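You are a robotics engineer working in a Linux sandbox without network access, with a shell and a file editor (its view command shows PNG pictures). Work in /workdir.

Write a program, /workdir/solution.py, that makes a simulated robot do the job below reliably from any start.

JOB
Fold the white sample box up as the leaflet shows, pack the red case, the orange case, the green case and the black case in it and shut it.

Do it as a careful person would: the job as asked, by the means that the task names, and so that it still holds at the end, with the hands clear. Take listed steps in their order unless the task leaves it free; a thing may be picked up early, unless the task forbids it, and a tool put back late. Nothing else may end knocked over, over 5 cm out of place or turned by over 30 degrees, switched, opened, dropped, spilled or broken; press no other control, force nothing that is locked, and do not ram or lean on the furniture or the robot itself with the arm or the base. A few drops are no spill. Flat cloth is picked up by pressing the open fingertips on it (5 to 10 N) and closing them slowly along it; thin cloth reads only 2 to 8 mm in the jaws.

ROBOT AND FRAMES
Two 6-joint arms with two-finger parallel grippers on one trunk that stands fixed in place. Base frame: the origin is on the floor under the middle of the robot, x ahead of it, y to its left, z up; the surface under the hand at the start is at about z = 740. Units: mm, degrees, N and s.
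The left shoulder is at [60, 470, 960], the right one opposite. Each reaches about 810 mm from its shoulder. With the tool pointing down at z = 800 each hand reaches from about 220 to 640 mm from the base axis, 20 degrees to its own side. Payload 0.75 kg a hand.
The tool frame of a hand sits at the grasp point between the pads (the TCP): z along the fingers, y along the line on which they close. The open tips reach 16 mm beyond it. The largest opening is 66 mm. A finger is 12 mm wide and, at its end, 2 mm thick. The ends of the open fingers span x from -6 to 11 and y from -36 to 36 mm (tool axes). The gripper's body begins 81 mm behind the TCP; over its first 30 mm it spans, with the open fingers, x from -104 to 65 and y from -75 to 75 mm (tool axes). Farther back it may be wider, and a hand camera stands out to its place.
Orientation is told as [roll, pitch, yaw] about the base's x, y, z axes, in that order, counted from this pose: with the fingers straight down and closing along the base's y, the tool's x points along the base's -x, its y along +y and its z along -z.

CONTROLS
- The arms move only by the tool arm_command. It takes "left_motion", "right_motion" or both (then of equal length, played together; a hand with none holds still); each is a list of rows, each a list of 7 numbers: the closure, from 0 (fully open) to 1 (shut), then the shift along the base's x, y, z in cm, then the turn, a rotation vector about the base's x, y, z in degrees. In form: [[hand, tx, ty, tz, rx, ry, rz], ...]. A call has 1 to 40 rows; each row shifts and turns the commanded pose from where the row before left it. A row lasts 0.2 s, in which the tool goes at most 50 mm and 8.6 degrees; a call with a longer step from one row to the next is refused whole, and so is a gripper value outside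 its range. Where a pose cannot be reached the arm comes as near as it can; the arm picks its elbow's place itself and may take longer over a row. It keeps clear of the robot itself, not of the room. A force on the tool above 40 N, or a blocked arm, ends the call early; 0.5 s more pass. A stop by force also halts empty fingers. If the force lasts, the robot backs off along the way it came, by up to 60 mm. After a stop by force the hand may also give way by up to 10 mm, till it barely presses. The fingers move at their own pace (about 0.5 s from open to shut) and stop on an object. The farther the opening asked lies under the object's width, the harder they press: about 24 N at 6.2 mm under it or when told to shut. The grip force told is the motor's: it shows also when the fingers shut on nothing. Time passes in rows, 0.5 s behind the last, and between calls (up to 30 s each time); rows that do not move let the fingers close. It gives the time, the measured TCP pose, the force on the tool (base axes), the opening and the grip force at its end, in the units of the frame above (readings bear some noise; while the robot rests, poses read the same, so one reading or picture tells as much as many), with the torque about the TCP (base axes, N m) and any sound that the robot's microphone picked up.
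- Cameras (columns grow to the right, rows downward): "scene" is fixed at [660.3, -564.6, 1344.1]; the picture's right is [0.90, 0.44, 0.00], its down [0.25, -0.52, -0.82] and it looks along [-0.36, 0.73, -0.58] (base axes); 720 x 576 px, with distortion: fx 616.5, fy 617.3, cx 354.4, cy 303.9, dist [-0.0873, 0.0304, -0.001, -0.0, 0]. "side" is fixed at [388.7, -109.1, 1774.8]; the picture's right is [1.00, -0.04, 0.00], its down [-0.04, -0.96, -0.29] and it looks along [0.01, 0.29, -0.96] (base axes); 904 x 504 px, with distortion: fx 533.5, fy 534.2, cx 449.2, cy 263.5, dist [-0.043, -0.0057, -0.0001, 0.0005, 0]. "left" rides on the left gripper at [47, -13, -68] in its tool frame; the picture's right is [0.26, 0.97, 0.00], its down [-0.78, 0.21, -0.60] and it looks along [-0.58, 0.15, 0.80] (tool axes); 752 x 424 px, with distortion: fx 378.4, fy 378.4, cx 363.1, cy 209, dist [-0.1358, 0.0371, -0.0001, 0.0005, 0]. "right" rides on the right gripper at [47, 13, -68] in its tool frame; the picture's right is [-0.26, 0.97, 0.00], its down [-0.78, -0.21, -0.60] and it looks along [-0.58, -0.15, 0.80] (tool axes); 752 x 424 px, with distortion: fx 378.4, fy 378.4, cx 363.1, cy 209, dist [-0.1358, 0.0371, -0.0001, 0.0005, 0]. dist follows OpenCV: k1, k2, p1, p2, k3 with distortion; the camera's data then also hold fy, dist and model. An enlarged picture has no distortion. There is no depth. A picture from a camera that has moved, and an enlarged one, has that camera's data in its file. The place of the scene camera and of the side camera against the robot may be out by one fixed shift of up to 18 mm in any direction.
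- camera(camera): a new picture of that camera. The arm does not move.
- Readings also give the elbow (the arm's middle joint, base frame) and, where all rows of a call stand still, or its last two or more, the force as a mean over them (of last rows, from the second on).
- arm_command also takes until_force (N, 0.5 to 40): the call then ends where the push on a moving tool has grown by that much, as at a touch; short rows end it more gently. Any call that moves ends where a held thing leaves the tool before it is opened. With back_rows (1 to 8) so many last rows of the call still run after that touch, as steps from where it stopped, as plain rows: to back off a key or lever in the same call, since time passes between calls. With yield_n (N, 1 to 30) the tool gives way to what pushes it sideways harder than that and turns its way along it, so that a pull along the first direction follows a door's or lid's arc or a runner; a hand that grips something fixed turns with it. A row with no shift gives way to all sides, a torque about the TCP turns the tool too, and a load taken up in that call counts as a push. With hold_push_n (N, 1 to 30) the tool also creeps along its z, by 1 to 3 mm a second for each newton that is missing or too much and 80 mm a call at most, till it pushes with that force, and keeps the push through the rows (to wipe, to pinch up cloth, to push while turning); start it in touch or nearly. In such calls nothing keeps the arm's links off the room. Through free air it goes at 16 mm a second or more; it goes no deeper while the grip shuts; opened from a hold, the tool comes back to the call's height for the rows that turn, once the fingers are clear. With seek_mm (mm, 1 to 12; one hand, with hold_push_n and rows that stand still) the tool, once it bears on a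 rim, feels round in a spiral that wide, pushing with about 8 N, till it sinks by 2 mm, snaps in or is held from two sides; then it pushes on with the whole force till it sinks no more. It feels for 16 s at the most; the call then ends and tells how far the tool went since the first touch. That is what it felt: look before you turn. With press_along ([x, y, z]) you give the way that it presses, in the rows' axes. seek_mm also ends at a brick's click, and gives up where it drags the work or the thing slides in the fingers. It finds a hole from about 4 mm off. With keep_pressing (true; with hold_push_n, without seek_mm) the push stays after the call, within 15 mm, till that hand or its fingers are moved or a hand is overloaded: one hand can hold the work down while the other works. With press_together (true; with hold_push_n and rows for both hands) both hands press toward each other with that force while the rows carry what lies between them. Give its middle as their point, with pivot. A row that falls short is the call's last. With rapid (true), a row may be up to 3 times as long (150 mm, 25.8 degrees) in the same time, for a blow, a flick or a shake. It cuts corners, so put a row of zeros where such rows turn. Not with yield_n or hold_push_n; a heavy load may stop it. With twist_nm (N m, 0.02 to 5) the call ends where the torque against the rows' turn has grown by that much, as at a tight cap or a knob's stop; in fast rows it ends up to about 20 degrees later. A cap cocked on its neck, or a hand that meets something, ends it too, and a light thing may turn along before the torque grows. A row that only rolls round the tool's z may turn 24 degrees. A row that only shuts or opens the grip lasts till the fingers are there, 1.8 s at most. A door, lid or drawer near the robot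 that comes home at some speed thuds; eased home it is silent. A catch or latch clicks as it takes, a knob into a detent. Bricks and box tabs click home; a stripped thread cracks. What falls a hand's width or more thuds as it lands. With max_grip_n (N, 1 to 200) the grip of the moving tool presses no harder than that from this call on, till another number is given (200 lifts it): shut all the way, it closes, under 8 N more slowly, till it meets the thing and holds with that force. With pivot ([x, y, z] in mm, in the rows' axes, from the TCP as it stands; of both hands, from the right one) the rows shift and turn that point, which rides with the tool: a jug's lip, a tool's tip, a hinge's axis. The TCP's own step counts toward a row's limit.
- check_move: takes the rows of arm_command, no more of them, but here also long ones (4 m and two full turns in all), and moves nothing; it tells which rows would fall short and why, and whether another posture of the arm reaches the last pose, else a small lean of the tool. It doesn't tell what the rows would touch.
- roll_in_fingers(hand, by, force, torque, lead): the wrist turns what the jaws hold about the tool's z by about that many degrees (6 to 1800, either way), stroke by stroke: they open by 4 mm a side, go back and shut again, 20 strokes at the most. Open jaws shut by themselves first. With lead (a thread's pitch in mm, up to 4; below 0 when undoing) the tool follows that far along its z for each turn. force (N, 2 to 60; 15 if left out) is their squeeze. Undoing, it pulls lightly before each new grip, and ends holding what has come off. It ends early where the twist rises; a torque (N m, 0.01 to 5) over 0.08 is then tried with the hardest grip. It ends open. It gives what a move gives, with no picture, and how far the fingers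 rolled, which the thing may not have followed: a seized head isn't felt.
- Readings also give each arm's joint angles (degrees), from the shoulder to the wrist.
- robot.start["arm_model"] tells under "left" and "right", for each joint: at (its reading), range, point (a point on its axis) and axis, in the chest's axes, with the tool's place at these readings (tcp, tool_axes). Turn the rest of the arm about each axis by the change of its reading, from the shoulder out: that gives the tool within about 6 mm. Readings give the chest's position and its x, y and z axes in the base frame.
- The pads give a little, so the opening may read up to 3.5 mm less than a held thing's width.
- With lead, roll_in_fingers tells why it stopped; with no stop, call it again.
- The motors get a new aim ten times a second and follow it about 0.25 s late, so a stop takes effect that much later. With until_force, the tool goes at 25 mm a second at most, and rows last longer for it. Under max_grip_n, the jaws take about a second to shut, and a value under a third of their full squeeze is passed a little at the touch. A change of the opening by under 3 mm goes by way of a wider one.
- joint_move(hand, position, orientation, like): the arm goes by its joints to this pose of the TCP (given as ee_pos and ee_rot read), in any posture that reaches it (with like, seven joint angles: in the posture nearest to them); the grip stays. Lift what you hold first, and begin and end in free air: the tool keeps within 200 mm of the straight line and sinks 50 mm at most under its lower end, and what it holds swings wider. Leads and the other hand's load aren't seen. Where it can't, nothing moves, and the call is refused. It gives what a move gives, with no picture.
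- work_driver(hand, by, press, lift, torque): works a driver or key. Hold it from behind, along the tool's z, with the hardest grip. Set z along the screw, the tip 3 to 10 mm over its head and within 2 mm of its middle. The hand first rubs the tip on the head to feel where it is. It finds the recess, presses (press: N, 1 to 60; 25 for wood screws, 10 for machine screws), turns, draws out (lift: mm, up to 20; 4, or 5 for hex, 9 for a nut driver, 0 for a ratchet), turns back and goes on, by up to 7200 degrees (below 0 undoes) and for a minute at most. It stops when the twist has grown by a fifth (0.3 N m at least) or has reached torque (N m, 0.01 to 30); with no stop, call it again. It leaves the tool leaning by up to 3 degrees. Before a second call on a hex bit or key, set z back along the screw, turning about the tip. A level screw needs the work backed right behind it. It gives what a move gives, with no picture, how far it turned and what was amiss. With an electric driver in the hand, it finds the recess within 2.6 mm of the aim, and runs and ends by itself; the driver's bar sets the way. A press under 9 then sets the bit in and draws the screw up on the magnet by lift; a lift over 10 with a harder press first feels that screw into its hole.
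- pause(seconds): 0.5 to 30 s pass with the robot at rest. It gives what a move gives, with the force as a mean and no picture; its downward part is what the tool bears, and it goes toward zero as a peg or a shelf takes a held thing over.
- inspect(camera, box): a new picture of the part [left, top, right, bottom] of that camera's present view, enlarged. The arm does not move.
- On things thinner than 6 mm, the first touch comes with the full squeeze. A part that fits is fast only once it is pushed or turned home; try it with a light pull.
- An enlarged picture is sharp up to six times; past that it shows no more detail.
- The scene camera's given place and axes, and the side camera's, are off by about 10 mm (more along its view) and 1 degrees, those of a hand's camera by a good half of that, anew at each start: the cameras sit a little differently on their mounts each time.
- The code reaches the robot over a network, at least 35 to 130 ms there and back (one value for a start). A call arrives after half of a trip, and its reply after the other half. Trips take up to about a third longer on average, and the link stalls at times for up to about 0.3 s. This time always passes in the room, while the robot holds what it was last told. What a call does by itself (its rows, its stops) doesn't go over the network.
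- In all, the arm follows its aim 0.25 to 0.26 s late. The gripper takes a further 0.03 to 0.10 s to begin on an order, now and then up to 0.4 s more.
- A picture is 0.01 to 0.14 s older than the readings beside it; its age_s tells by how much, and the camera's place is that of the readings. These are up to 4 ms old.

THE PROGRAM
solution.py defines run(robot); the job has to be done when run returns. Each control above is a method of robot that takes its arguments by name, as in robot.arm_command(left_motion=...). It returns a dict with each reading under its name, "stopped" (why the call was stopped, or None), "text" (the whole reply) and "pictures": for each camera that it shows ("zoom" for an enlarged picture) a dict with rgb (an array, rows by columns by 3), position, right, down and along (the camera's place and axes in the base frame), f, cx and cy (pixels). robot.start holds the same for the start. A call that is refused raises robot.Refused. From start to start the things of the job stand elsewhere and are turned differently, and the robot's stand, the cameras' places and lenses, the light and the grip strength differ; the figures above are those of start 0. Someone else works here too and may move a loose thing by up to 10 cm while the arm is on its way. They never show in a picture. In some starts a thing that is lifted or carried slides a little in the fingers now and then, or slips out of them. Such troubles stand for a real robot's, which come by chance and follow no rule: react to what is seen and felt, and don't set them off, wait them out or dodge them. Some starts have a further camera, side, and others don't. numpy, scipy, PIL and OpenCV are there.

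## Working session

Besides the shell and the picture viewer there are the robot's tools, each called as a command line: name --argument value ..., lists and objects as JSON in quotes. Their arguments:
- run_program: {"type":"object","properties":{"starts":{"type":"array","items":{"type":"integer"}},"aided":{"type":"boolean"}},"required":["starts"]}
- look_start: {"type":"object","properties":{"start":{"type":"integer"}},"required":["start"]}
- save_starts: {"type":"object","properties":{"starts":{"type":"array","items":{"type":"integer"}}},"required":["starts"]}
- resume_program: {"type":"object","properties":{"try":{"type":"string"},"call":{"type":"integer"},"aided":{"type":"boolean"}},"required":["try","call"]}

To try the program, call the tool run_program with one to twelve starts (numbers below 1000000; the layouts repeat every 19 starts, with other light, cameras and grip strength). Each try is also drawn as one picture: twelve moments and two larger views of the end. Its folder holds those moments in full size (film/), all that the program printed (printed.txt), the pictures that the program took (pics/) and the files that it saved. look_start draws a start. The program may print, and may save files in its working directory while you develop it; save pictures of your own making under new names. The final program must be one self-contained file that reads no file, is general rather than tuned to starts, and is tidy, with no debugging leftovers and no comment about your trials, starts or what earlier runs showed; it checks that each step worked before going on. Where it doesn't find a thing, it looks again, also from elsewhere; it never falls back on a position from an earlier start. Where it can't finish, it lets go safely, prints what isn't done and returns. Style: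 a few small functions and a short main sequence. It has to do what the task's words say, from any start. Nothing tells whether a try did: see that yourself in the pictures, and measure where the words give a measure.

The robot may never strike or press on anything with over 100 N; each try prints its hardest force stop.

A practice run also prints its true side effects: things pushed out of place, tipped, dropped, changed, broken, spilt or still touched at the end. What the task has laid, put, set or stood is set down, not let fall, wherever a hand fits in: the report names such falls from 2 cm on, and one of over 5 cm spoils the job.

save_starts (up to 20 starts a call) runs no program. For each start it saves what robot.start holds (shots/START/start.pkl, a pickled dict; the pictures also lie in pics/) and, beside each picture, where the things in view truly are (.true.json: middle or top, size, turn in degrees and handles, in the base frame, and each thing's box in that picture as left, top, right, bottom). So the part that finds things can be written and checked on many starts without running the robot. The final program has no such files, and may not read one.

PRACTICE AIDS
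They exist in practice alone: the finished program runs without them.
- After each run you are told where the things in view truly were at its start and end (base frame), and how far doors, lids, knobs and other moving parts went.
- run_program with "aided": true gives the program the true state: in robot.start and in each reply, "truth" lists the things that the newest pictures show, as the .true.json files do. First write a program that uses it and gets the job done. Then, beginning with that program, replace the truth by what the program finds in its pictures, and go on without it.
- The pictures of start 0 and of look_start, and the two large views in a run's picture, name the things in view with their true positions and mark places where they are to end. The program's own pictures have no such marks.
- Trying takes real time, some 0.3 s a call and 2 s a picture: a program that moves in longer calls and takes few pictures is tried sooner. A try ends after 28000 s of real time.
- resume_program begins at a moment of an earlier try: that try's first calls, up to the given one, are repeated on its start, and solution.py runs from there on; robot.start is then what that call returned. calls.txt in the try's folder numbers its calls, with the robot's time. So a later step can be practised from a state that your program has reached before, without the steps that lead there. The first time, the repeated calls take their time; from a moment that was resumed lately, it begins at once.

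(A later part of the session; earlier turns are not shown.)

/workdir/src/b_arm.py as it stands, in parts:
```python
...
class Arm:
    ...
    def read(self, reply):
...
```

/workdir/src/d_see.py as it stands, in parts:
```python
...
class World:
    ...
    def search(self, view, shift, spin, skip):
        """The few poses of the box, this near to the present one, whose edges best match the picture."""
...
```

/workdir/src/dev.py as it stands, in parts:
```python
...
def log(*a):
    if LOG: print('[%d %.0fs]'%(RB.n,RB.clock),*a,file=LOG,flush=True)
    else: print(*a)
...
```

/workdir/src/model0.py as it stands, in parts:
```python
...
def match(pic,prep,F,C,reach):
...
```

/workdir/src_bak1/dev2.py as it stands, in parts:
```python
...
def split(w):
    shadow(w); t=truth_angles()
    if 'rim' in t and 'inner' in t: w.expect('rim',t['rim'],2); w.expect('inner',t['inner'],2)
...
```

View /workdir/v/m.png

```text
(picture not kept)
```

```bash
cd /workdir; cat > t40.py <<'E'
import re,glob
for d in sorted(glob.glob('runs/07[56]_start*')):
    L=open(d+'/log.txt').read().split('\n'); cur={}; out=[]; 
    for l in L:
        for k,v in re.findall(r'(be[+-])=(-?\d+)',l): cur[k]=int(v)
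        if re.search(r'\] carry',l) : out.append('c%s/%s'%(cur.get('be+'),cur.get('be-')))
        if 'fold wing+ 0' in l or 'fold wing+ -' in l: out.append('W%s/%s'%(cur.get('be+'),cur.get('be-')))
        if 'anchor tip' in l: out.append('A%s/%s'%(cur.get('be+'),cur.get('be-')))
        if 'snap lift' in l: out.append('L%s/%s lid=%s'%(cur.get('be+'),cur.get('be-'),re.findall(r'lid=(\d+)',l)))
    print(d[5:],' '.join(out))
E
python3 t40.py; cat src/f_steps.py
```

```text
075_start101 c85/75 c85/75 c85/75 c85/75 c85/75 c85/75 c85/75 c85/75 W85/75 A85/74 L86/85 lid=['38']
075_start110 c75/86 c75/86 c75/86 c75/86 c75/86 c75/86 c75/86 c75/86 c75/86 W75/86 A75/86 L86/86 lid=['25']
075_start76 c88/85 c88/85 c88/85 c88/85 c88/85 c88/85 W88/85 A88/85 L88/85 lid=['9']
075_start77 c72/86 c72/86 c72/86 c72/86 c72/86 c72/86 c72/86 c72/86 W72/86 A72/85 L76/85 lid=['70'] A84/85 L87/85 lid=['22']
075_start92 cNone/None c85/87 c85/87 c85/87 c85/87 c85/87 c85/87 c85/87 W85/87 A85/87 L88/87 lid=['9']
075_start94 c81/87 c81/87 c81/87 c81/87 c81/87 c81/87 W81/87 A81/86 L88/86 lid=['9']
075_start97 c85/86 c85/86 c85/86 c85/86 c85/86 c85/86 c85/86 W85/86 A85/86 L88/86 lid=['8']
075_start98 cNone/None c81/86 c81/86 c81/86 c81/86 c81/86 c81/86 c81/86 c81/86 W81/86 A81/86 L88/86 lid=['9']
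076_start118 c74/82 c74/82 c74/82 c74/82 c74/82 c74/82 c74/82 c74/82 c74/82 W74/82 A74/82 L79/82 lid=['61']
076_start119 cNone/None c87/86 c87/86 c71/86 c71/86 c71/86 c71/86 c71/86 c71/86 c71/86 c71/86 W71/86 A71/85 L74/85 lid=['69'] A85/85 L88/85 lid=['16']
076_start121 c82/86 c82/86 c82/86 c82/86 c82/86 c82/86 W82/86 A82/86 L88/86 lid=['8']
076_start122 cNone/None c88/86 c77/86 c77/86 c77/86 c77/86 c77/86 W77/86 A77/86 L88/86 lid=['16']
076_start123 cNone/None cNone/None c86/86 c79/86 c79/86 c79/86 c79/86 c79/86 W79/86 A79/86 L88/86 lid=['11']
076_start124 c86/85 c86/85 c86/85 c86/85 c86/85 c86/85 c86/85 W86/85 A86/84 L88/84 lid=['8']
076_start125 c84/85 c84/85 c84/85 c84/85 c84/85 c84/85 c84/85 W84/85 A84/85 L88/85 lid=['10']
076_start126 cNone/None c86/85 c86/85 c86/85 c86/85 c86/85 c86/85 W86/85 A86/85 L88/85 lid=['8']
076_start127 c83/76 c83/76 c83/76 c83/76 c83/76 c83/76 c83/76 c83/76 W83/76 A83/76 L87/86 lid=['28']
076_start128 c80/86 c80/86 c80/86 c80/86 c80/86 c80/86 c80/86 c80/86 c80/86 c80/86 W80/86 A80/84 L88/88 lid=['9']
076_start129 c83/85 c83/85
076_start131 c86/84 c86/84 c86/84 c86/84 c86/84 c86/84 c86/84 c86/84 W86/84 A86/84 L88/84 lid=['9']
# ---------------------------------------------------------------- the tray
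FINGER_PLACES = {'side+': (138, 0), 'side-': (-138, 0), 'front': (0, -168)}     # where fingers get at flat walls
FOLDS = {  # length of the flap, angle at which it should stay, angle to which it is bent for that
    'side': (42.8, 78, 146), 'rim': (47.1, 12, 146), 'wing': (34.6, 85, 160), 'flap': (35.5, 45, 100)}
KNACKS = [  # tried in turn on a flat flap's edge: roll of the hand, its inward push, its squeeze and its speed
    (0, 5, 12, 35), (0, 6, 13, 35), (-.7, 5, 12, 35), (0, 8, 12, 50), (.7, 5, 12, 35), (0, 7, 15, 35)]


def outlooks(world):
    """Pictures of the table: from the fixed cameras with the arms out of the way, then from the hands."""
    for arm in world.arms.values():
        arm.park()
    yield from map(world.view, world.misses)
    for arm in world.arms.values():
        for x, y in ((420, 200), (420, 0), (560, 100)):
            world.aim(arm, np.array([x, y * arm.sign, TABLE]), 380)
            yield world.view(arm.side)
        arm.park()


def find_blank(world):
    first = [View(name, world.robot.start['pictures'][name]) for name in world.misses]
    for view in itertools.chain(first, outlooks(world)):
        for y in (150, -150):
            world.place(430, y, 0)
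            if world.look(view, shift=260, spin=180):
                return
    raise Failed('the flat box was not found')


def outline(points):
    return cv2.convexHull(np.array(points, 'f4')[:, :2].copy())


def depth_in(hull, point):
    return cv2.pointPolygonTest(hull, (float(point[0]), float(point[1])), True)


def crowding_of(world):
    """A measure of how far things at some points would be in the way of the box, or of fingers beside it, at a pose."""
    shape = outline(apply(np.linalg.inv(world.box()), world.corners()))
    fingers = np.array([place for name, place in FINGER_PLACES.items() if world.angle(name) < 60] + [(0, 0)])

    def crowding(pose, points):
        return sum(max(depth_in(shape, point) + 42, 65 - np.linalg.norm(point[:2] - fingers, axis=1).min(), 0)
                   for point in apply(np.linalg.inv(pose), np.reshape(points, (-1, 3))))

    return crowding


def case_places(world):
    return [case[:3, 3] for case in world.cases.values()]


def choose_station(world, arm):
    """A pose for folding, near the blank's own: well within the arm's reach, off the robot and clear of the cases."""
    def cost(pose):
        across, along, _ = apply(np.linalg.inv(box), pose[:3, 3])
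        return max(across * np.sign(box[0, 0]), .3 * abs(across)) + .2 * abs(along) + 3 * max(380 - pose[0, 3], 0) + \
            .5 * crowding(pose, case_places(world)) + 1.5 * max(np.linalg.norm((pose[:3, 3] - arm.shoulder)[:2]) - 415, 0)

    box, crowding = world.box(), crowding_of(world)
    return min((frame(box[:3, :3], spot) for spot in level_grid((400, 230 * arm.sign), 110, box[2, 3], 10).reshape(-1, 3)), key=cost)


def map_table(world, views):
    """Note the table's hue, taken from round the blank, and the spots where there is room for a case."""
    grid = level_grid(WORKSPACE, 300, TABLE, 5.)
    bare = np.zeros(grid.shape[:2], 'u1')
    cv2.fillConvexPoly(bare, ((outline(world.corners())[:, 0] - grid[0, 0, :2]) / 5)[:, ::-1].round().astype('i4'), 1)
    rim = cv2.dilate(bare, disc(13)) > bare
    hues = np.array([np.where(view.clear(pixels)[..., None], hue(sample(cv2.blur(view.picture['rgb'], (3, 3)), pixels)), 9)
                     for view in views for pixels in [world.pixels(view, grid)]])
    world.table_hue = np.median(hues[:, rim][hues[:, rim, 0] < 9], 0)
    bare |= (np.linalg.norm(hues - world.table_hue, axis=-1) < .06).any(0)
    bare |= np.any([np.linalg.norm(grid - place, axis=-1) < 45 for place in case_places(world) + [Z]], 0)
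    bare = cv2.erode(cv2.morphologyEx(bare, cv2.MORPH_CLOSE, disc(9)), disc(15))
    world.room = grid[::4, ::4][bare[::4, ::4] > 0]


def survey(world):
    """Find the box, the cases and the free table, and choose a place for folding."""
    find_blank(world)
    world.right.park()
    world.calibrate(world.left)
    world.left.park()
    views = list(map(world.view, world.misses))
    for view in views:
        world.look(view, shift=27, spin=6)
        note_cases(world, view)
    map_table(world, views)
    world.station = choose_station(world, world.left)
    log('station', world.station[:2, 3], {c: p[:2, 3] for c, p in world.cases.items()}, world.table_hue * 100, len(world.room))  #D


def attempt(move, arm, *details):
    """Make a move on the box; if the arm is stopped, let go and rise."""
    try:
        return move(arm, *details)
    except Failed as failure:
        log('FAIL', failure)  #D
        arm.retreat()


def handiest(arm, poses_for, box):
    """The slack that a move on the box leaves the joints, and the stance that suits it better."""
    def merit(stance):
        poses = poses_for(box, stance)
        return min(5, *map(arm.slack, poses)) - .001 * abs(arm.joints_for(poses[0])[5]), stance

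    return max(map(merit, (1, -1)))


def rolling(name, box, stance):
    """Poses that a hand passes through in a stroke."""
    return [jaws(flat_hinge(box, name), stance, INNER, -22, 0, roll, 40)[0] for roll in (0, 30, 40, 45, 50)]


def drag(arm, start, end):
    """Slide the empty box over the table with the fingertips pressed on its bottom."""
    def at(point, z, push=0., pull=0.):
        pose, width, force = jaws(frame(turn(Z * heading(start - arm.shoulder)), point), 1, MIDDLE, 0, z, 0, 30, push)
        return pose, width, force + pull * unit(end - start)

    perform(arm, [(0, [at(start, 70)]), (100, [at(start, 9)]), (50, [at(start, 1), at(start, HALF, 10)]),
                  (80, [at(start + (end - start) * share, HALF, 10, 4) for share in (.1, 1)] + [at(end, HALF, 10)]),
                  (100, [at(end, 4), at(end, 70)])])


def slide(arm, start, end, walls, hold=.5):
    """Pinch one of these side walls, which sets it upright, and slide the box to another pose."""
    grips = [hand_pose((np.sign(PANELS[wall][1][0]) * 88, 5, 22), (0, -sin(tilt), -cos(tilt)), X * stance)
             for tilt in (0, 10, -10, 20, -20, 30, -30) for wall in walls for stance in (1, -1)]
    stages = [advance(start, gap(start, end) * share) for share in (0, .5, 1)]
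    grip = max(grips, key=lambda grip: min(6, *(arm.slack(pose @ grip) for pose in stages)) -
               .1 * max(np.ptp([arm.joints_for(pose @ grip)[5] for pose in stages]) - 150, 0))
    arm.swing(shifted(start @ grip, Z * 45), 32)
    arm.follow([start @ grip])
    arm.follow([start @ grip], 0)
    arm.follow([pose @ grip for pose in stages[1:]], speed=110, free=False)
    arm.wait(hold)
    arm.follow([arm.tip], 26, free=False)
    arm.follow([shifted(arm.tip, Z * 60)], free=False)


def bring(world, arm, goal, spin=12, near=28):
    """Bring the box to a pose unless it is near it. While it is flat, it is only shifted."""
    for slack in (1, 1.3, 1.6):
        box, walls = world.box(), [wall for wall in ('side+', 'side-') if world.angle(wall) > 65]
        end = frame((goal if walls else box)[:3, :3], np.r_[goal[:2, 3], box[2, 3]])
        there = np.linalg.norm(gap(box, end)[:2]) < near * slack and abs(gap(box, end)[5]) < spin * slack
        make_room(world, box if there else end)
        if there:
            return
        log('bring', gap(box, end))  #D
        if walls:
            attempt(slide, arm, box, end, walls)
        else:
            attempt(drag, arm, box[:3, 3], end[:3, 3])
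        world.place(*end[:2, 3], heading(end[:, 0]))
        world.doubt(4, *walls)
        world.track(arm)


def flat_hinge(box, name):
    return hinge(panel_frames(box, np.zeros(len(NAMES) - 1)), name)


def bring_for(world, arm, poses_for):
    """Bring the box to its station, turned just so far that the wrist suits a move. Gives the stance for the move."""
    def cost(pose):
        return abs(gap(world.station, pose)[5]) + 16 * pose[0, 1] - 20 * handiest(arm, poses_for, pose)[0]

    goal = min((world.station @ frame(turn(Z * spin)) for spin in range(-48, 49, 6)), key=cost)
    bring(world, arm, goal, *((16, 28) if handiest(arm, poses_for, world.box())[0] > 0 else (4, 14)))
    return handiest(arm, poses_for, world.box())[1]


def angles_of(name):
    """Guesses at where a flap stays after it was worked on. An ear leans its wall, and a wall may bend its ears out."""
    if 'ear' in name:
        return [{name: angle, PANELS[name][0]: wall} for wall in range(66, 100, 4) for angle in range(-64, 105, 4)]
    ears = [child for child in NAMES if PANELS[child][0] == name and 'ear' in child]
    return [{name: angle, **dict.fromkeys(ears, out)} for out in ((0, -14, -28, -45) if ears else (0,))
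            for angle in range(72 if out else -6, 108, 3)]


def knack_for(name, rest, count):
    """A flap that has begun to rise needs less force. So does the rim, since more would buckle the crease beyond it."""
    if name == 'rim':
        return (0, -.7, .7)[count % 3], 2 + count // 3, 8 + count // 3, 35
    return KNACKS[count % len(KNACKS)] if rest < 8 else (0, 4, 10, 35) if rest < 20 else (0, 2, 8, 35)


def fold(world, name):
    """Work a flap over, stroke by stroke, until it stays up."""
    arm, (length, wanted, peak) = world.left, FOLDS[name.strip('+-')]
    spare = 4
    for count in range(18):
        rest = world.angle(name) + .86 * world.angle('inner') * (name == 'rim')
        if rest > wanted + 2 * min(spare, 0):
            return
        spare -= rest > 20
        stance = bring_for(world, arm, functools.partial(rolling, name))
        place = hinge(world.frames(), name)
        log('fold', name, '%.0f' % rest, stance)  #D
        if rest > 58 and peak > 146:
            attempt(sweep, arm, place, stance, length, rest, peak, 10)
        else:
            hold = 10 if 'side' in name and rest > 20 else .5
            attempt(stroke, arm, place, stance, length, rest, min(peak, 146), hold, knack_for(name, rest, count))
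        world.track(arm, angles_of(name))
    raise Failed(f'the {name} fold does not stay up')


def sweep_ear(world, arm, name, *details):
    def poses_for(box, stance):
        return [point[0] for point in ear_path(box, name, *details, stance)[3][1][:16:5]]

    stance = bring_for(world, arm, poses_for)
    log('ear', name, details[1:])  #D
    attempt(perform, arm, ear_path(world.box(), name, *details, stance))
    world.track(arm, angles_of(name), 36, 25)


def fold_ear(world, name):
    """Sweep an ear in, and then past its place so that it stays square to its wall."""
    far = False
    for count in range(7):
        if far and world.angle(name) > 77 - 2 * count:
            return
        far = world.angle(name) > 48
        start, goal = (55, 155 if 'back' in name else 149) if far else (world.angle(name) - 3, 126)
        sweep_ear(world, world.left, name, EAR_SWEEPS[int(far)], start, goal)
    raise Failed(f'the {name} does not stay in')


def square_side(world, name):
    """Hold a side wall upright for a while, since folding its ears has leaned it out."""
    attempt(slide, world.left, world.box(), world.box(), [name], 10)
    world.expect(name, 84, 4)
    world.track(world.left)


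FRONT_MOVES = {  # path, hand, leans of the hand with the best first, and usual details of the path
    'pin': (pin_path, 'left', (15, 5), (76,)), 'raise': (raise_path, 'right', (30, 35, 40), (0, 15)),
    'roll': (roll_path, 'right', (30, 35, 40), (55, 85)), 'press': (press_path, 'left', (8, 14, 0), (-3,)),
    'tuck': (tuck_path, 'right', (45, 50, 55), ())}


def front_way(world, box, move):
    """How easy the best way of making a move on the front wall is, its stance and its lean."""
    path, side, leans, details = FRONT_MOVES[move]
    arm, rated = world.arms[side], []
    for (rank, lean), stance in itertools.product(enumerate(leans), (1, -1)):
        poses = [point[0] for point in path(flat_hinge(box, 'front'), stance, lean, *details)]
        inward = poses[-1][:3, 0] @ box[:3, 0] * arm.sign < 0
        rated.append((min(arm.ease(poses[1:-1:2] + poses[-1:]), 4) - .1 * rank - 1.5 * (not inward), stance, lean))
    return max(rated)


def front_station(world):
    """A pose near the box's own, clear of the cases, at which one hand reaches the front wall and the other the bottom."""
    def cost(pose):
        move = gap(box, pose)
        return .15 * np.linalg.norm(move[:2]) + .2 * abs(move[5]) + .15 * pose[1, 3] + \
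            .2 * sum(crowding(advance(box, move * share), case_places(world)) for share in (.35, .7, 1))

    box, crowding = world.box(), crowding_of(world)
    poses = [frame(turn(Z * yaw), spot) for yaw in (15, 25, 35, 45) for spot in level_grid((400, 140, 0), 100, box[2, 3], 20).reshape(-1, 3)
             if spot[0] > 330 and np.linalg.norm(spot - world.right.shoulder) < 790]
    for pose in sorted(poses, key=cost):
        if all(front_way(world, pose, move)[0] > 2 for move in ('roll', 'raise', 'pin', 'press')):
            return pose
    raise Failed('there is no place where both hands reach the box')


def front_angles(world):
    """Angles of the front wall and of the inner wall against the table."""
    return world.angle('front'), sum(map(world.angle, ('front', 'rim', 'inner')))


def front_path(world, move):
    """The path of a move as a function of its details, for the box's pose at that time."""
    _, stance, lean = front_way(world, world.box(), move)
    log(move, _, stance, lean, np.array(front_angles(world)))  #D
    return lambda *details: FRONT_MOVES[move][0](flat_hinge(world.box(), 'front'), stance, lean, *details)


def pin(arm, world, inside):
    """Hold the box's bottom down."""
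    path = front_path(world, 'pin')(inside)
    perform(arm, [(0, path[:1]), (100, path[1:2]), (50, path[2:])])
    where(world, arm, 'pin')  #D
    return True


def approach(arm, world, move, *more):
    """Look at the front wall from the start of a move and go in; gives the rest of its path."""
    path_for = front_path(world, move)
    arm.swing(path_for(*front_angles(world), *more)[0][0], OPEN)
    world.loosen(3, 1.5)
    world.look(world.view(arm.side), widest=20)
    CHEAT(world)  #D
    path = path_for(*front_angles(world), *more)
    perform(arm, [(100, path[:2])])
    arm.settle(path[1][0], 2, 2)
    return path[2:]


def raise_front(arm, world):
    path = approach(arm, world, 'raise')
    perform(arm, [(45, path[:-3])])
    arm.wait(8)
    perform(arm, [(70, path[-3:])])


def roll(arm, world):
    """Turn the inner wall down. Unless its tabs drop in by themselves, lead them over the slots while the other hand
    presses on the wall's top."""
    *path, loosen, squeeze = approach(arm, world, 'roll')
    perform(arm, [(35, path)])
    SNAP(arm, 'pr')  #D
    if arm.width < 14:
        perform(arm, [(15, [loosen])])
        SNAP(arm, 'ps')  #D
        arm.partner.retreat()
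        for aside in itertools.takewhile(lambda _: not world.robot.clicked, (0, -5, 5)):
            middle = apply(np.linalg.inv(flat_hinge(world.box(), 'front')), arm.tip[:3, 3])[1]
            with pressing(arm.partner, world, middle + aside):
                for _ in range(2):
                    if not world.robot.clicked:
                        perform(arm, [(15, [squeeze] * 3 + [loosen])])
                        SNAP(arm, 'ps')  #D
    else:
        arm.wait(3)
    arm.follow([arm.tip], 40, 50, free=False)
    arm.retreat()


@contextlib.contextmanager
def pressing(arm, world, middle):
    """Keep pressing on the front wall's top."""
    log('  middle %.1f' % middle)  #D
    path = front_path(world, 'press')(middle)
    perform(arm, [(0, path[:1]), (100, path[1:2])])
    arm.settle(path[1][0], 1.5, 2)
    perform(arm, [(30, path[2:])])
    SNAP(arm, 'pp')  #D
    yield
    perform(arm, [(60, path[2::-1])])


def press_home(arm, world, middle):
    with pressing(arm, world, middle):
        arm.wait(.5)


def calibrate_both(world):
    for arm in world.arms.values():
        if arm not in world.calibrated:
            arm.partner.park()
            world.calibrate(arm)


LOCKED = {'front': 89.4, 'rim': 80, 'inner': 99}
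SPRUNG = [{'front': front, 'rim': rim, 'inner': inner}
          for rim, inner in ((15, 0), (38, 0), (62, 0), (56, 36), (55, 62), (37, 70)) for front in range(0, 72, 3)]
BEFORE_WALL = [(x, -80, 44) for x in range(-60, 61, 5)]


def check_front(world):
    """Tells whether the front wall stands; if it has sprung back, notes how far."""
    for name in NAMES[1:5]:
        world.expect(name, 86, 5)
    if not world.robot.clicked:
        world.track(world.left, SPRUNG + [LOCKED] * 3)
        if world.card_at(world.left, BEFORE_WALL, 240) > .5:
            if world.angle('front') > 72:
                world.track(world.left, SPRUNG)
            return False
    for name, angle in (LOCKED | dict.fromkeys(NAMES[1:5], 89)).items():
        world.expect(name, angle, 1.5)
    world.track(world.left)
    return True


def lock_front(world):
    """Raise the front wall and roll the inner wall down over the ears until its tabs click home."""
    left, right = world.left, world.right
    world.station = front_station(world)
    log('station', world.station[:2, 3], heading(world.station[:, 0]))  #D
    presses, standing = 0, world.angle('front') > 80
    for count in range(11):
        if world.robot.clicked or presses > 2 and standing:
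            log('LOCKED', presses, world.robot.clicked)  #D
            return
        bring(world, left, world.station, 7, 14)
        calibrate_both(world)
        right.park()
        if standing:
            attempt(press_home, left, world, (-3, -7, 1)[presses % 3])
            presses += 1
        else:
            move, inside = (raise_front, 48) if world.angle('front') < max(45 - 7 * count, 23) else (roll, 76)
            if attempt(pin, left, world, inside):
                attempt(move, right, world)
                left.retreat()
            right.park()
        standing = check_front(world)
        SNAP(left, 'pz')  #D
    raise Failed('the front wall does not lock')
```

```bash
cd /workdir; cat src/e_fold.py; sed -n 1,60p src/c_box.py
```

```text
# ---------------------------------------------------------------- folding
# A stance is the way round (1 or -1) that a hand stands on a crease.
# A path is a list of stages; a stage is a speed and a list of (fingertip pose, opening, downward push).
INNER, MIDDLE, OUTER = -1, 0, 1


def hinge(frames, name):
    """Frame on a panel's crease: x along it, y toward the panel when flat, z up from its parent."""
    point, axis = crease(name)
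    return frames[NAMES.index(PANELS[name][0])] @ frame(np.array([axis, np.cross(Z, axis), Z]).T, point)


def jaws(place, stance, finger, y, z, roll, width, push=0., order=None, shove=0.):
    """Waypoint with one fingertip at (y, z) of a hinge frame; a positive roll raises the outer finger."""
    rotation = turn(X * roll) @ hand_pose(Z, -Z, Y * stance)[:3, :3]
    middle = np.array([0, y, z]) - finger * width / 2 * np.array([0, cos(roll), sin(roll)])
    return place @ frame(rotation, middle), width if order is None else order, -push * Z - shove * place[:3, 1]


def perform(arm, path, **options):
    for speed, points in path:
        poses, widths, pushes = zip(*points)
        if speed:
            arm.follow(poses, widths, speed, pushes, free=speed >= 100, **options)
        else:
            arm.swing(poses[0], widths[0])


def opening(length, inside, roll, angle):
    """Opening at which the outer finger touches a flap while the inner one stands this far inside its crease."""
    lead = angle - roll
    at_edge = length * cos(lead) + inside * cos(roll) + HALF * sin(lead) - .1 * (length * sin(lead) - inside * sin(roll))
    at_tip = (HALF + inside * sin(angle) + HALF * cos(angle)) / sin(max(lead, 60))
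    return max(at_edge, at_tip) if lead > 70 else at_edge


def stroke_steps(length, rest, inside):
    """Angle of the flap, roll of the hand and opening in a stroke. The flap's edge sticks to the pad until it is
    steep enough to slide up it."""
    height, steps = max(length * sin(rest) - HALF * cos(rest) - HALF, 0), []
    for roll in np.arange(0, 41 if rest < 8 else 49, 4):
        lead = np.degrees(np.arcsin(min((height + inside * sin(roll)) / length, sin(72))))
        steps.append((roll + lead, roll))
    if lead > 58:
        steps += [(angle, min(roll, 150 - .7 * angle)) for angle in np.arange(roll + lead + 6, 95 + 2 * inside, 6)]
    return [(angle, roll, opening(length, inside, roll, angle)) for angle, roll in steps]


def between(place, stance, inner, outer, push=0., load=0.):
    """Waypoint with the two fingertips at these (y, z) of a hinge frame."""
    span = np.subtract(outer, inner)
    width = min(np.linalg.norm(span), OPEN)
    return jaws(place, stance, INNER, *inner, heading(span), width, push, max(width - load, 0))


def let_go(arm, place, stance, inside, roll, by):
    """Open the fingers round the inner one, so that the flap springs back without dragging the box, and rise."""
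    def at(width, z=HALF, push=0., order=None):
        return jaws(place, stance, INNER, -inside, z, roll, min(width, OPEN), push, order)

    place = under_finger(arm, place, inside)
    widths = np.linspace(arm.width, min(arm.width + by, OPEN), int(by / 5) + 2)
    perform(arm, [(90, [at(widths[0], push=8, order=arm.grip)] + [at(width, push=8) for width in widths[1:]] +
                   [at(widths[-1], 6), jaws(place, stance, INNER, -inside, 60, min(roll, 20), OPEN)])], max_grip_n=200)


def inner_finger(arm, place):
    """Where the inner fingertip stands in a hinge frame."""
    tip = np.linalg.inv(place) @ arm.tip
    return tip[:3, 3] - tip[:3, 1] * np.sign(tip[1, 1]) * arm.width / 2


def under_finger(arm, place, inside):
    """The hinge frame, slid along with the inner fingertip that stands this far inside its crease."""
    return place @ frame(origin=Y * (inner_finger(arm, place)[1] + inside))


def stroke(arm, place, stance, length, rest, peak, hold, knack):
    """One finger holds the card down inside a crease while the other takes the flap by its edge and folds it over."""
    def at(roll, width, order=None, z=HALF, force=None, out=0., shove=0.):
        return jaws(place, stance, INNER, out - inside, z, roll, width, push if force is None else force, order, shove)

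    push, out = np.interp(rest, [8, 20, 40], [20, 17, 15]), 5 * (rest > 8)
    bias, shove, squeeze, speed = knack
    inside = min(OPEN - 5 - length * cos(rest) - HALF * sin(rest), length - 3)
    width = stroke_steps(length, rest, inside)[0][2]
    first, start = np.interp(rest, [2, 6, 15], [bias - 170 / width, -120 / width, -.5]), min(width + 10, OPEN)
    perform(arm, [(0, [at(first, OPEN, z=65, force=0, out=out)]),
                  (100, [at(first, OPEN, z=28, force=0, out=out), at(first, start, z=9, force=0)])])
    arm.settle(at(first, start, z=9)[0], 3., 1)
    perform(arm, [(50, [at(first, start, z=1, force=0), at(first, start, force=15)])])
    log('  land', inner_finger(arm, place), 'in %.1f' % inside, arm.force.round())  #D
    place = place @ frame(origin=Z * np.clip(inner_finger(arm, place)[2] - HALF, -3, 3))
    perform(arm, [(90, [at(first, width, width - 9, shove=shove - 2)] * 2)], max_grip_n=squeeze)
    log('  closed', inner_finger(arm, place), arm.force.round())  #D
    inside -= np.clip(width - arm.width + .5, -3, 6)
    place = under_finger(arm, place, inside)
    log('  held inside %.1f w %.1f sq %.0f' % (inside, arm.width, arm.squeeze))  #D
    steps = [step for step in stroke_steps(length, rest, inside) if step[0] <= peak]
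    spare = arm.width - steps[0][2]
    points = [at(roll, width + spare, width + spare - np.interp(angle, [70, 115], [9, 3.2]),
                 shove=np.interp(angle, [25, 55], [shove, 2])) for angle, roll, width in steps]
    points = [(pose, order, force) for (pose, _, force), order in zip(points, np.minimum.accumulate([p[1] for p in points]))]
    gentle = sum(angle < 100 for angle, *_ in steps)
    perform(arm, [(speed, points[1:gentle])], max_grip_n=squeeze)
    if points[gentle:]:
        perform(arm, [(35, points[gentle:])], max_grip_n=200)
    angle, roll, _ = steps[-1]
    log('  part %.0f' % angle, inner_finger(arm, place), 'w %.1f/%.1f sq %.0f' % (arm.width, steps[-1][2], arm.squeeze))  #D
    arm.wait(hold)
    let_go(arm, place, stance, inside, roll, np.interp(angle, [40, 90, 140], [8, 20, 45]))


def sweep(arm, place, stance, length, rest, goal, hold):
    """Fold a flap that already stands right over, the outer fingertip circling the crease."""
    inner = (-min(length + 4, OPEN - 3 - length * (cos(rest) - .1)), HALF)

    def at(angle, push=14.):
        radius, off = np.interp(angle, [rest, 100, 180], [12, 26, 28]), np.interp(angle, [rest, 100], [12, 2])
        return between(place, stance, inner, radius * np.array([cos(angle), sin(angle)]) +
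                       off * np.array([sin(angle), -cos(angle)]), push)

    def open_at(z, push=0., wide=0.):
        return jaws(place, stance, INNER, inner[0] + wide, z, 1, OPEN, push)

    perform(arm, [(0, [open_at(75, wide=9)]), (100, [open_at(28, wide=9), open_at(9, wide=1)]), (40, [open_at(1), open_at(1, 13)]),
                  (55, [at(angle) for angle in np.linspace(rest + 10, goal, 14)])])
    log('  sweep', inner_finger(arm, place), arm.width, arm.squeeze, 'd %.0f' % inner[0], arm.force.round(), arm.q, arm.goal)  #D
    arm.wait(hold)
    place = under_finger(arm, place, -inner[0])
    perform(arm, [(90, [at(angle, 7) for angle in np.linspace(goal, 85, 8)] + [jaws(place, stance, INNER, inner[0], 9, 15, OPEN)]),
                  (100, [jaws(place, stance, INNER, inner[0], 70, 10, OPEN)])])


def ray(angle, length):
    return length * np.array([cos(angle), sin(angle)])


def leaning(point, stance, lean):
    """The waypoint with the hand leaning along the wall, away from the hinge frame's middle."""
    pose, *rest = point
    return pose @ frame(turn(Y * lean * stance), -Z * 5 * abs(sin(lean))), *rest


def raise_path(place, stance, lean, front, slope):
    """The outer pad tilts the inner wall upright; the fingers pinch it and draw the front wall up against the ears."""
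    def at(point, roll, width, order=None):
        return leaning(jaws(place @ frame(origin=X * 8), stance, OUTER, *point, roll, width, 0, order), stance, lean)

    angles = np.linspace(min(max(slope - 14, 5), 70), 85, 7)
    tips = [ray(front, 43) + ray(angle, np.interp(angle, [5, 45, 85], [36, 30, 22])) for angle in angles]
    rolls = np.interp(angles, [20, 85], [-30, 0])
    return [at(tips[0] + (26, 70), rolls[0], 48), at(tips[0] + (19, 4), rolls[0], 48), at(tips[0] + (9, 0), rolls[0], 48)] + \
        [at(*way) for way in zip(tips, rolls, np.linspace(48, 20, 7))] + \
        [at(ray(angle, 44) + (1.5, 21), 0, 3, 0) for angle in (front, *np.linspace(front, 100, 8))] + \
        [at((20, 68), 0, 28), at((44, 64), -10, 44), at((52, 105), -10, 44)]


def roll_path(place, stance, lean, front, slope):
    """The inner finger leads the inner wall over the ears and turns it down, while the outer finger comes down behind
    the front wall and backs it. The last two points loosen and squeeze the doubled wall."""
    start = max(43 * cos(front) + max(47 * cos(slope), 0) + 20, 40)
    high, low, behind = (np.interp(slope, [100, 130], ends) for ends in ((65, 55), (46, 27), (29, 42)))
    ways = [((y, high + up), (y + behind, low + up)) for y, up in ((start + 8, 50), (start, 0), (5, 0), (-17, 0))] + \
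        [((-30, 56), (1, min(35, low + 3)), 2), ((-37, 46), (-1, 24), 5), ((-35, 33), (-1, 18), 6),
         ((-30, 20), (0, 13), 6), ((-21, 9), (1, 9), 6), ((-8, 7), (2, 7), 4, 10),
         ((-11, 7), (2, 7), 2), ((-8, 7), (2, 7), 2, 6)]
    return [leaning(between(place @ frame(origin=X * 38), stance, *way), stance, lean) for way in ways]


def press_path(place, stance, lean, middle):
    """Shut fingers press on the wall's top above a tab, leaning away from the other hand."""
    return [(place @ hand_pose((-60, middle - 2, z), (.28, sin(lean), -cos(lean)), X * stance), 0, -push * Z)
            for z, push in ((100, 0), (56, 0), (44, 0), (42, 20))]


def pin_path(place, stance, lean, inside):
    """Shut fingers come down on the bottom and hold it, leaning away from the other hand."""
    return [leaning(jaws(place @ frame(origin=X * -16), stance, MIDDLE, -inside, z, 30, 10, push), stance, -lean)
            for z, push in ((85, 0), (11, 0), (2, 0), (3, 15))]


def tuck_path(place, stance, lean, *_):
    """Shut fingers stand before the front wall as a stop, rise over the lid's flap, push it in and lead it down."""
    way = [(55, 95), (20, 22), (4.5, 22), (36, 45), (36, 95), (11, 92), (-3, 80), (-12, 73), (-17.5, 70),
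           (-16.5, 60), (-15.5, 51), (20, 88), (60, 120)]
    return [jaws(place @ frame(origin=X * 12), stance, MIDDLE, y, z, -lean, 0) for y, z in way]


EAR_SWEEPS = [  # the standing finger's place; angles of the ear, and the other finger's reach, distance and roll at each
    ((22, 32), (-8, 130), (15, 37), (21, 2), (5, 5)),
    ((59, 22), (55, 95, 125, 148), (37, 38, 38, 38), (15, 7, 5, 4), (3, 12, 24, 28))]


def ear_path(box, name, plan, start, goal, stance):
    """One finger stands on the bottom inside a corner while the other sweeps the ear round and back."""
    def at(angle, z=HALF, push=14., wide=0.):
        reach, off, roll = (np.interp(angle, angles, column) for column in columns)
        places = stand, ray(angle - 90, reach) - ray(angle, off)
        a, b = ((np.array([86.5, 65.7]) - p) * np.sign(PANELS[name][1]) for p in places)
        place = box @ frame(turn(Z * (heading(b - a) - 90)), np.r_[a, 0])
        return jaws(place, stance, INNER, wide, z, roll, min(np.linalg.norm(b - a) / cos(roll) + wide, OPEN), push)

    (stand, angles, *columns), end = plan, goal - 81
    return [(0, [at(start, 70, 0, 13)]), (100, [at(start, 22, 0, 13), at(start, 8, 0, 2)]), (50, [at(start, 1, 0), at(start)]),
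            (80, [at(angle, push=np.interp(angle, [100, 140], [14, 11]))
                  for angle in np.r_[np.linspace(start, goal, 16), [goal] * 15 * (goal > 140)]]),
            (110, [at(angle, push=11) for angle in np.linspace(goal, end, 10)] + [at(end, 5, 0), at(end, 70, 0)])]


# ---------------------------------------------------------------- the box: panels of the flat blank, in mm
# The box frame sits in the middle of the bottom: x across, y toward the lid, z up.
HALF = 1.5                                  # half the card's thickness


def mirror(points):
    return [(-x, y) for x, y in points][::-1]


def both(points):
    return points + mirror(points)


SIDE = [(86.5, -66), (129.3, -66), (129.3, 66), (86.5, 66)]
FRONT_EAR = [(90, -65.7), (90, -120.9), (117.3, -120.9), (127.1, -101.5), (127.1, -65.7)]
BACK_EAR = [(127.1, 65.7), (127.1, 97), (117.3, 116.6), (90, 116.6), (90, 65.7)]
WING = [(81.8, 119.3), (88.5, 120.6), (95.5, 125.3), (102, 132), (110, 144.5), (116.4, 157.2), (116.4, 220.3),
        (81.8, 233.8)]
PANELS = {  # name: parent, point on the crease, axis of the crease, outline
    'bottom': (None, (0, 0), (0, 0), both([(86.5, -69), (86.5, 69)])),
    'side+': ('bottom', (86.5, 0), (0, -1), SIDE),
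    'side-': ('bottom', (-86.5, 0), (0, 1), mirror(SIDE)),
    'front ear+': ('side+', (108, -65.7), (-1, 0), FRONT_EAR),
    'front ear-': ('side-', (-108, -65.7), (-1, 0), mirror(FRONT_EAR)),
    'back ear+': ('side+', (108, 65.7), (1, 0), BACK_EAR),
    'back ear-': ('side-', (-108, 65.7), (1, 0), mirror(BACK_EAR)),
    'front': ('bottom', (0, -69), (-1, 0), both([(87.7, -112.5), (87.7, -69)])),
    'rim': ('front', (0, -112.1), (-1, 0), both([(83, -118.8), (83.3, -112.1)])),
    'inner': ('rim', (0, -118.8), (-1, 0), both([(80.4, -159.2), (83, -118.8)])),
    'back': ('bottom', (0, 69), (1, 0), both([(86, 69), (86, 112.3)])),
    'lid': ('back', (0, 112.1), (1, 0), both([(82, 112.1), (82, 240)])),
    'wing+': ('lid', (81.8, 186), (0, -1), WING),
    'wing-': ('lid', (-81.8, 186), (0, 1), mirror(WING)),
    'flap': ('lid', (0, 239.8), (1, 0), both([(77, 239.8), (64.7, 275.3)])),
}
NAMES = list(PANELS)
PARENTS = [NAMES.index(parent or 'bottom') for parent, *_ in PANELS.values()]
CUT_EDGES = {
    'side+': SIDE, 'front ear+': FRONT_EAR, 'back ear+': BACK_EAR, 'wing+': WING,
    'front': [(87.7, -112.5), (87.7, -74)],
    'inner': [(0, -159.2), (30, -159.2), (32, -162.3), (63, -162.3), (65, -159.2), (80.4, -159.2), (83, -119)],
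    'back': [(86, 69), (86, 112.3)],
    'flap': [(77, 240.5), (64.7, 275.3), (0, 275.3)],
    'bottom': [(29, -64.7), (29, -59.4), (66, -59.4), (66, -64.7), (29, -64.7)],
}
CREASE_LINES = {
    'side+': [(86.5, -64), (86.5, 64)], 'wing+': [(81.8, 121), (81.8, 232)],
    'front ear+': [(92, -65.7), (126, -65.7)], 'back ear+': [(92, 65.7), (126, 65.7)],
    **{name: [(0, PANELS[name][1][1]), (78, PANELS[name][1][1])] for name in ('front', 'rim', 'back', 'lid', 'flap')},
}


def points_along(line, spacing):
    """Evenly spaced points on a polyline, each with the line's direction."""
    out = []
    for a, b in zip(np.array(line[:-1], float), np.array(line[1:], float)):
        count = int(round((np.linalg.norm(b - a) - 1.5) / spacing))
        out += [np.r_[a + (b - a) * (k + .5) / count, unit(b - a)] for k in range(count)]
    return out
```

```bash
cd /workdir; cat > t41.py <<'E'
import re,glob
for d in sorted(glob.glob('runs/07[56]_start*')):
    L=open(d+'/log.txt').read().split('\n'); cur={}; out=[]; acts={'be+':[], 'be-':[]}
    for l in L:
        if 'anchor' in l: break
        m=re.match(r'\[(\d+) \d+s\] (ear \w+ ear.|fold \w+.|bring|carry|pin|raise|roll|press|calibrated|station)',l)
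        if m:
            for a in acts.values():
                if not a or a[-1]!=m[2]: a.append(m[2])
        if '|' in l or 'snap' in l:
          for k,v in re.findall(r'(be[+-])=(-?\d+)',l):
            v=int(v)
            if k in cur and cur[k]>70 and v<cur[k]-2: out.append('%s %d>%d @%s %s'%(k,cur[k],v,l.split()[0][1:],acts[k]))
            elif k in cur and v>70 and v>cur[k]+2: out.append('%s>%d'%(k,v))
            cur[k]=v; acts[k]=[]
    print(d[5:],'; '.join(out))
E
python3 t41.py
```

```text
075_start101 be+>87; be->76
075_start110 be+>84; be->87; be+>89; be+ 89>84 @246 []; be+ 82>77 @276 ['press']
075_start76 be+>89; be->86
075_start77 be+>88; be->86; be+ 86>83 @303 ['pin', 'roll']; be+ 83>72 @323 ['press']
075_start92 be+>88; be->88
075_start94 be+>88; be->88; be+ 87>81 @266 ['press']
075_start97 be+>87; be->87
075_start98 be+>87; be->87; be+ 86>81 @306 ['press']
076_start118 be+>88; be->82; be+ 85>74 @276 ['press']
076_start119 be+>88; be->86; be+ 87>84 @323 ['pin', 'roll']; be+ 84>71 @362 ['press']
076_start121 be+>86; be->87
076_start122 be+>89; be->87; be+ 88>84 @327 ['pin', 'roll']; be+ 84>77 @344 ['press']
076_start123 be+>87; be->87; be+ 86>83 @322 ['pin', 'roll']; be+ 83>79 @362 ['press']
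076_start124 be+>87; be->86
076_start125 be+>90; be->86; be+ 89>85 @254 ['pin', 'roll']
076_start126 be+>87; be->85
076_start127 be+>87; be->77; be+ 86>83 @285 ['press']
076_start128 be+>88; be->87; be+ 85>80 @303 ['press']
076_start129 be+>84; be->86
076_start131 be+>87; be->85; be+>91; be+ 91>87 @280 []
```

```bash
cd /workdir; grep -n -B4 -A3 "FAIL" runs/076_start124/log.txt | sed 's/  */ /g' | cut -c1-200; sed -n 128,133p runs/076_start124/calls.txt | cut -c1-400; ls runs/076_start119/dbg | grep -E "p[rps]"
```

```text
82-[124 290s] look scene 0.76 E(375 213 y40) | T(373 215 741 y40 t0) s+=78 s-=86 fe+=85 be+=63 be-=-16
83-[125 290s] look left 0.68 E(375 214 y40) | T(373 215 741 y40 t0) s+=78 s-=86 fe+=85 be+=63 be-=-16
84-[125 290s] ear back ear+ (55, 155)
85-[131 312s] !! stopped in row 19 (left hand): the force on the tool passed its limit at 40 N (the readings are from after the stop); the commanded pose is now the measured one
86:[131 312s] FAIL the left arm was stopped in row 19 (left hand): the force on the tool passed its limit at 40 N (the readings are from after the stop); the commanded pose is now the measured one
87-[134 315s] look scene 0.77 E(375 208 y40) | T(373 209 741 y40 t0) s+=78 s-=86 fe+=85 be+=87 be-=-16
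88-[135 315s] look left 0.57 E(375 208 y40) | T(373 209 741 y40 t0) s+=78 s-=86 fe+=85 be+=87 be-=-16
89-[135 315s] ear back ear- (np.float64(-19.019503213267736), 126)
--
93-[143 337s] look left 0.49 E(375 206 y40) | T(374 206 741 y40 t0) s+=78 s-=78 fe+=85 fe-=-16 be+=87 be-=62 F=1
94-[145 342s] look left 0.60 E(376 205 y40) | T(374 206 741 y40 t0) s+=78 s-=78 fe-=-16 be+=87 be-=62
95-[145 342s] ear back ear- (55, 155)
96-[151 364s] !! stopped in row 19 (left hand): the force on the tool passed its limit at 40 N (the readings are from after the stop); the commanded pose is now the measured one
97:[151 364s] FAIL the left arm was stopped in row 19 (left hand): the force on the tool passed its limit at 40 N (the readings are from after the stop); the commanded pose is now the measured one
98-[154 367s] look scene 0.53 E(377 202 y40) | T(375 203 741 y40 t0) s+=78 s-=76 fe+=84 fe-=-16 be+=87 be-=86
99-[155 367s] look side 0.48 E(379 200 y40) | T(375 203 741 y40 t0) s+=78 s-=76 fe+=84 fe-=-16 be+=87 be-=86
100-[156 376s] adrift left [-1.4 -1.6 2.2 0.1 -0.7 -0.8]
128 297.4 s arm_command
129 306.1 s arm_command
130 307.7 s arm_command
131 312.0 s arm_command
132 313.0 s arm_command
133 314.6 s arm_command
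327_zpr.jpg
328_ypr.jpg
350_zpr.jpg
351_ypr.jpg
353_zps.jpg
354_yps.jpg
361_zpp.jpg
362_ypp.jpg
364_zps.jpg
365_yps.jpg
```

```bash
cd /workdir; grep -n -E "station|carry|close look|grip|put|sought|FAIL|  at" runs/076_start129/log.txt | sed 's/  */ /g; s/array//g' | cut -c1-260
```

```text
14:[16 24s] station [380. 210.] {'red': ([ 240.9, -322.7]), 'orange': ([ 373.8, -278.9]), 'green': ([ 468.8, -399.5]), 'black': ([ 359.6, -405.3])} [40.2 32.8 26.3] 615
78:[117 256s] FAIL the left arm was stopped in row 19 (left hand): the force on the tool passed its limit at 40 N (the readings are from after the stop); the commanded pose is now the measured one
116:[207 502s] station [360. 40.] 45.0
177:[332 705s] carry red right [ 240.9 -322.7] tilt 25 [ 330. -120.]
178:[335 710s] close look red [ 9.4 0.3 0. 0. 0. -0.2]
179:[338 714s] at [ 0.7 1.2 -1.5 0.1 -0.1 -0. ]
180:[340 716s] grip 45.1 20.3
181:[345 724s] put 45.1 20.3 [ 1.1 0.6 -1.8]
182:[347 727s] carry red left [ 330. -120.] tilt 20 [314.3 45. ]
183:[350 734s] close look red [ 0.5 4.5 0. 0. 0. -179.8]
184:[353 737s] at [-0.8 -0.3 0.9 -0.3 0.1 0.1]
185:[355 739s] grip 36.8 0.2
187:[363 748s] sought red {'green': ([-255., -377.]), 'black': ([-333., -301.]), 'red': ([-202., -15.]), 'orange': ([-223., -227.])}
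189:[369 756s] sought red {'green': ([-253., -376.]), 'black': ([-332., -300.]), 'red': ([-201., -14.]), 'orange': ([-221., -226.])}
190:[369 756s] STEP FAILED no hand can take the red case
193:[381 770s] sought red {'green': ([-254., -374.]), 'black': ([-333., -298.]), 'orange': ([-222., -224.]), 'red': ([-201., -12.])}
194:[381 770s] STEP FAILED no hand can take the red case
```

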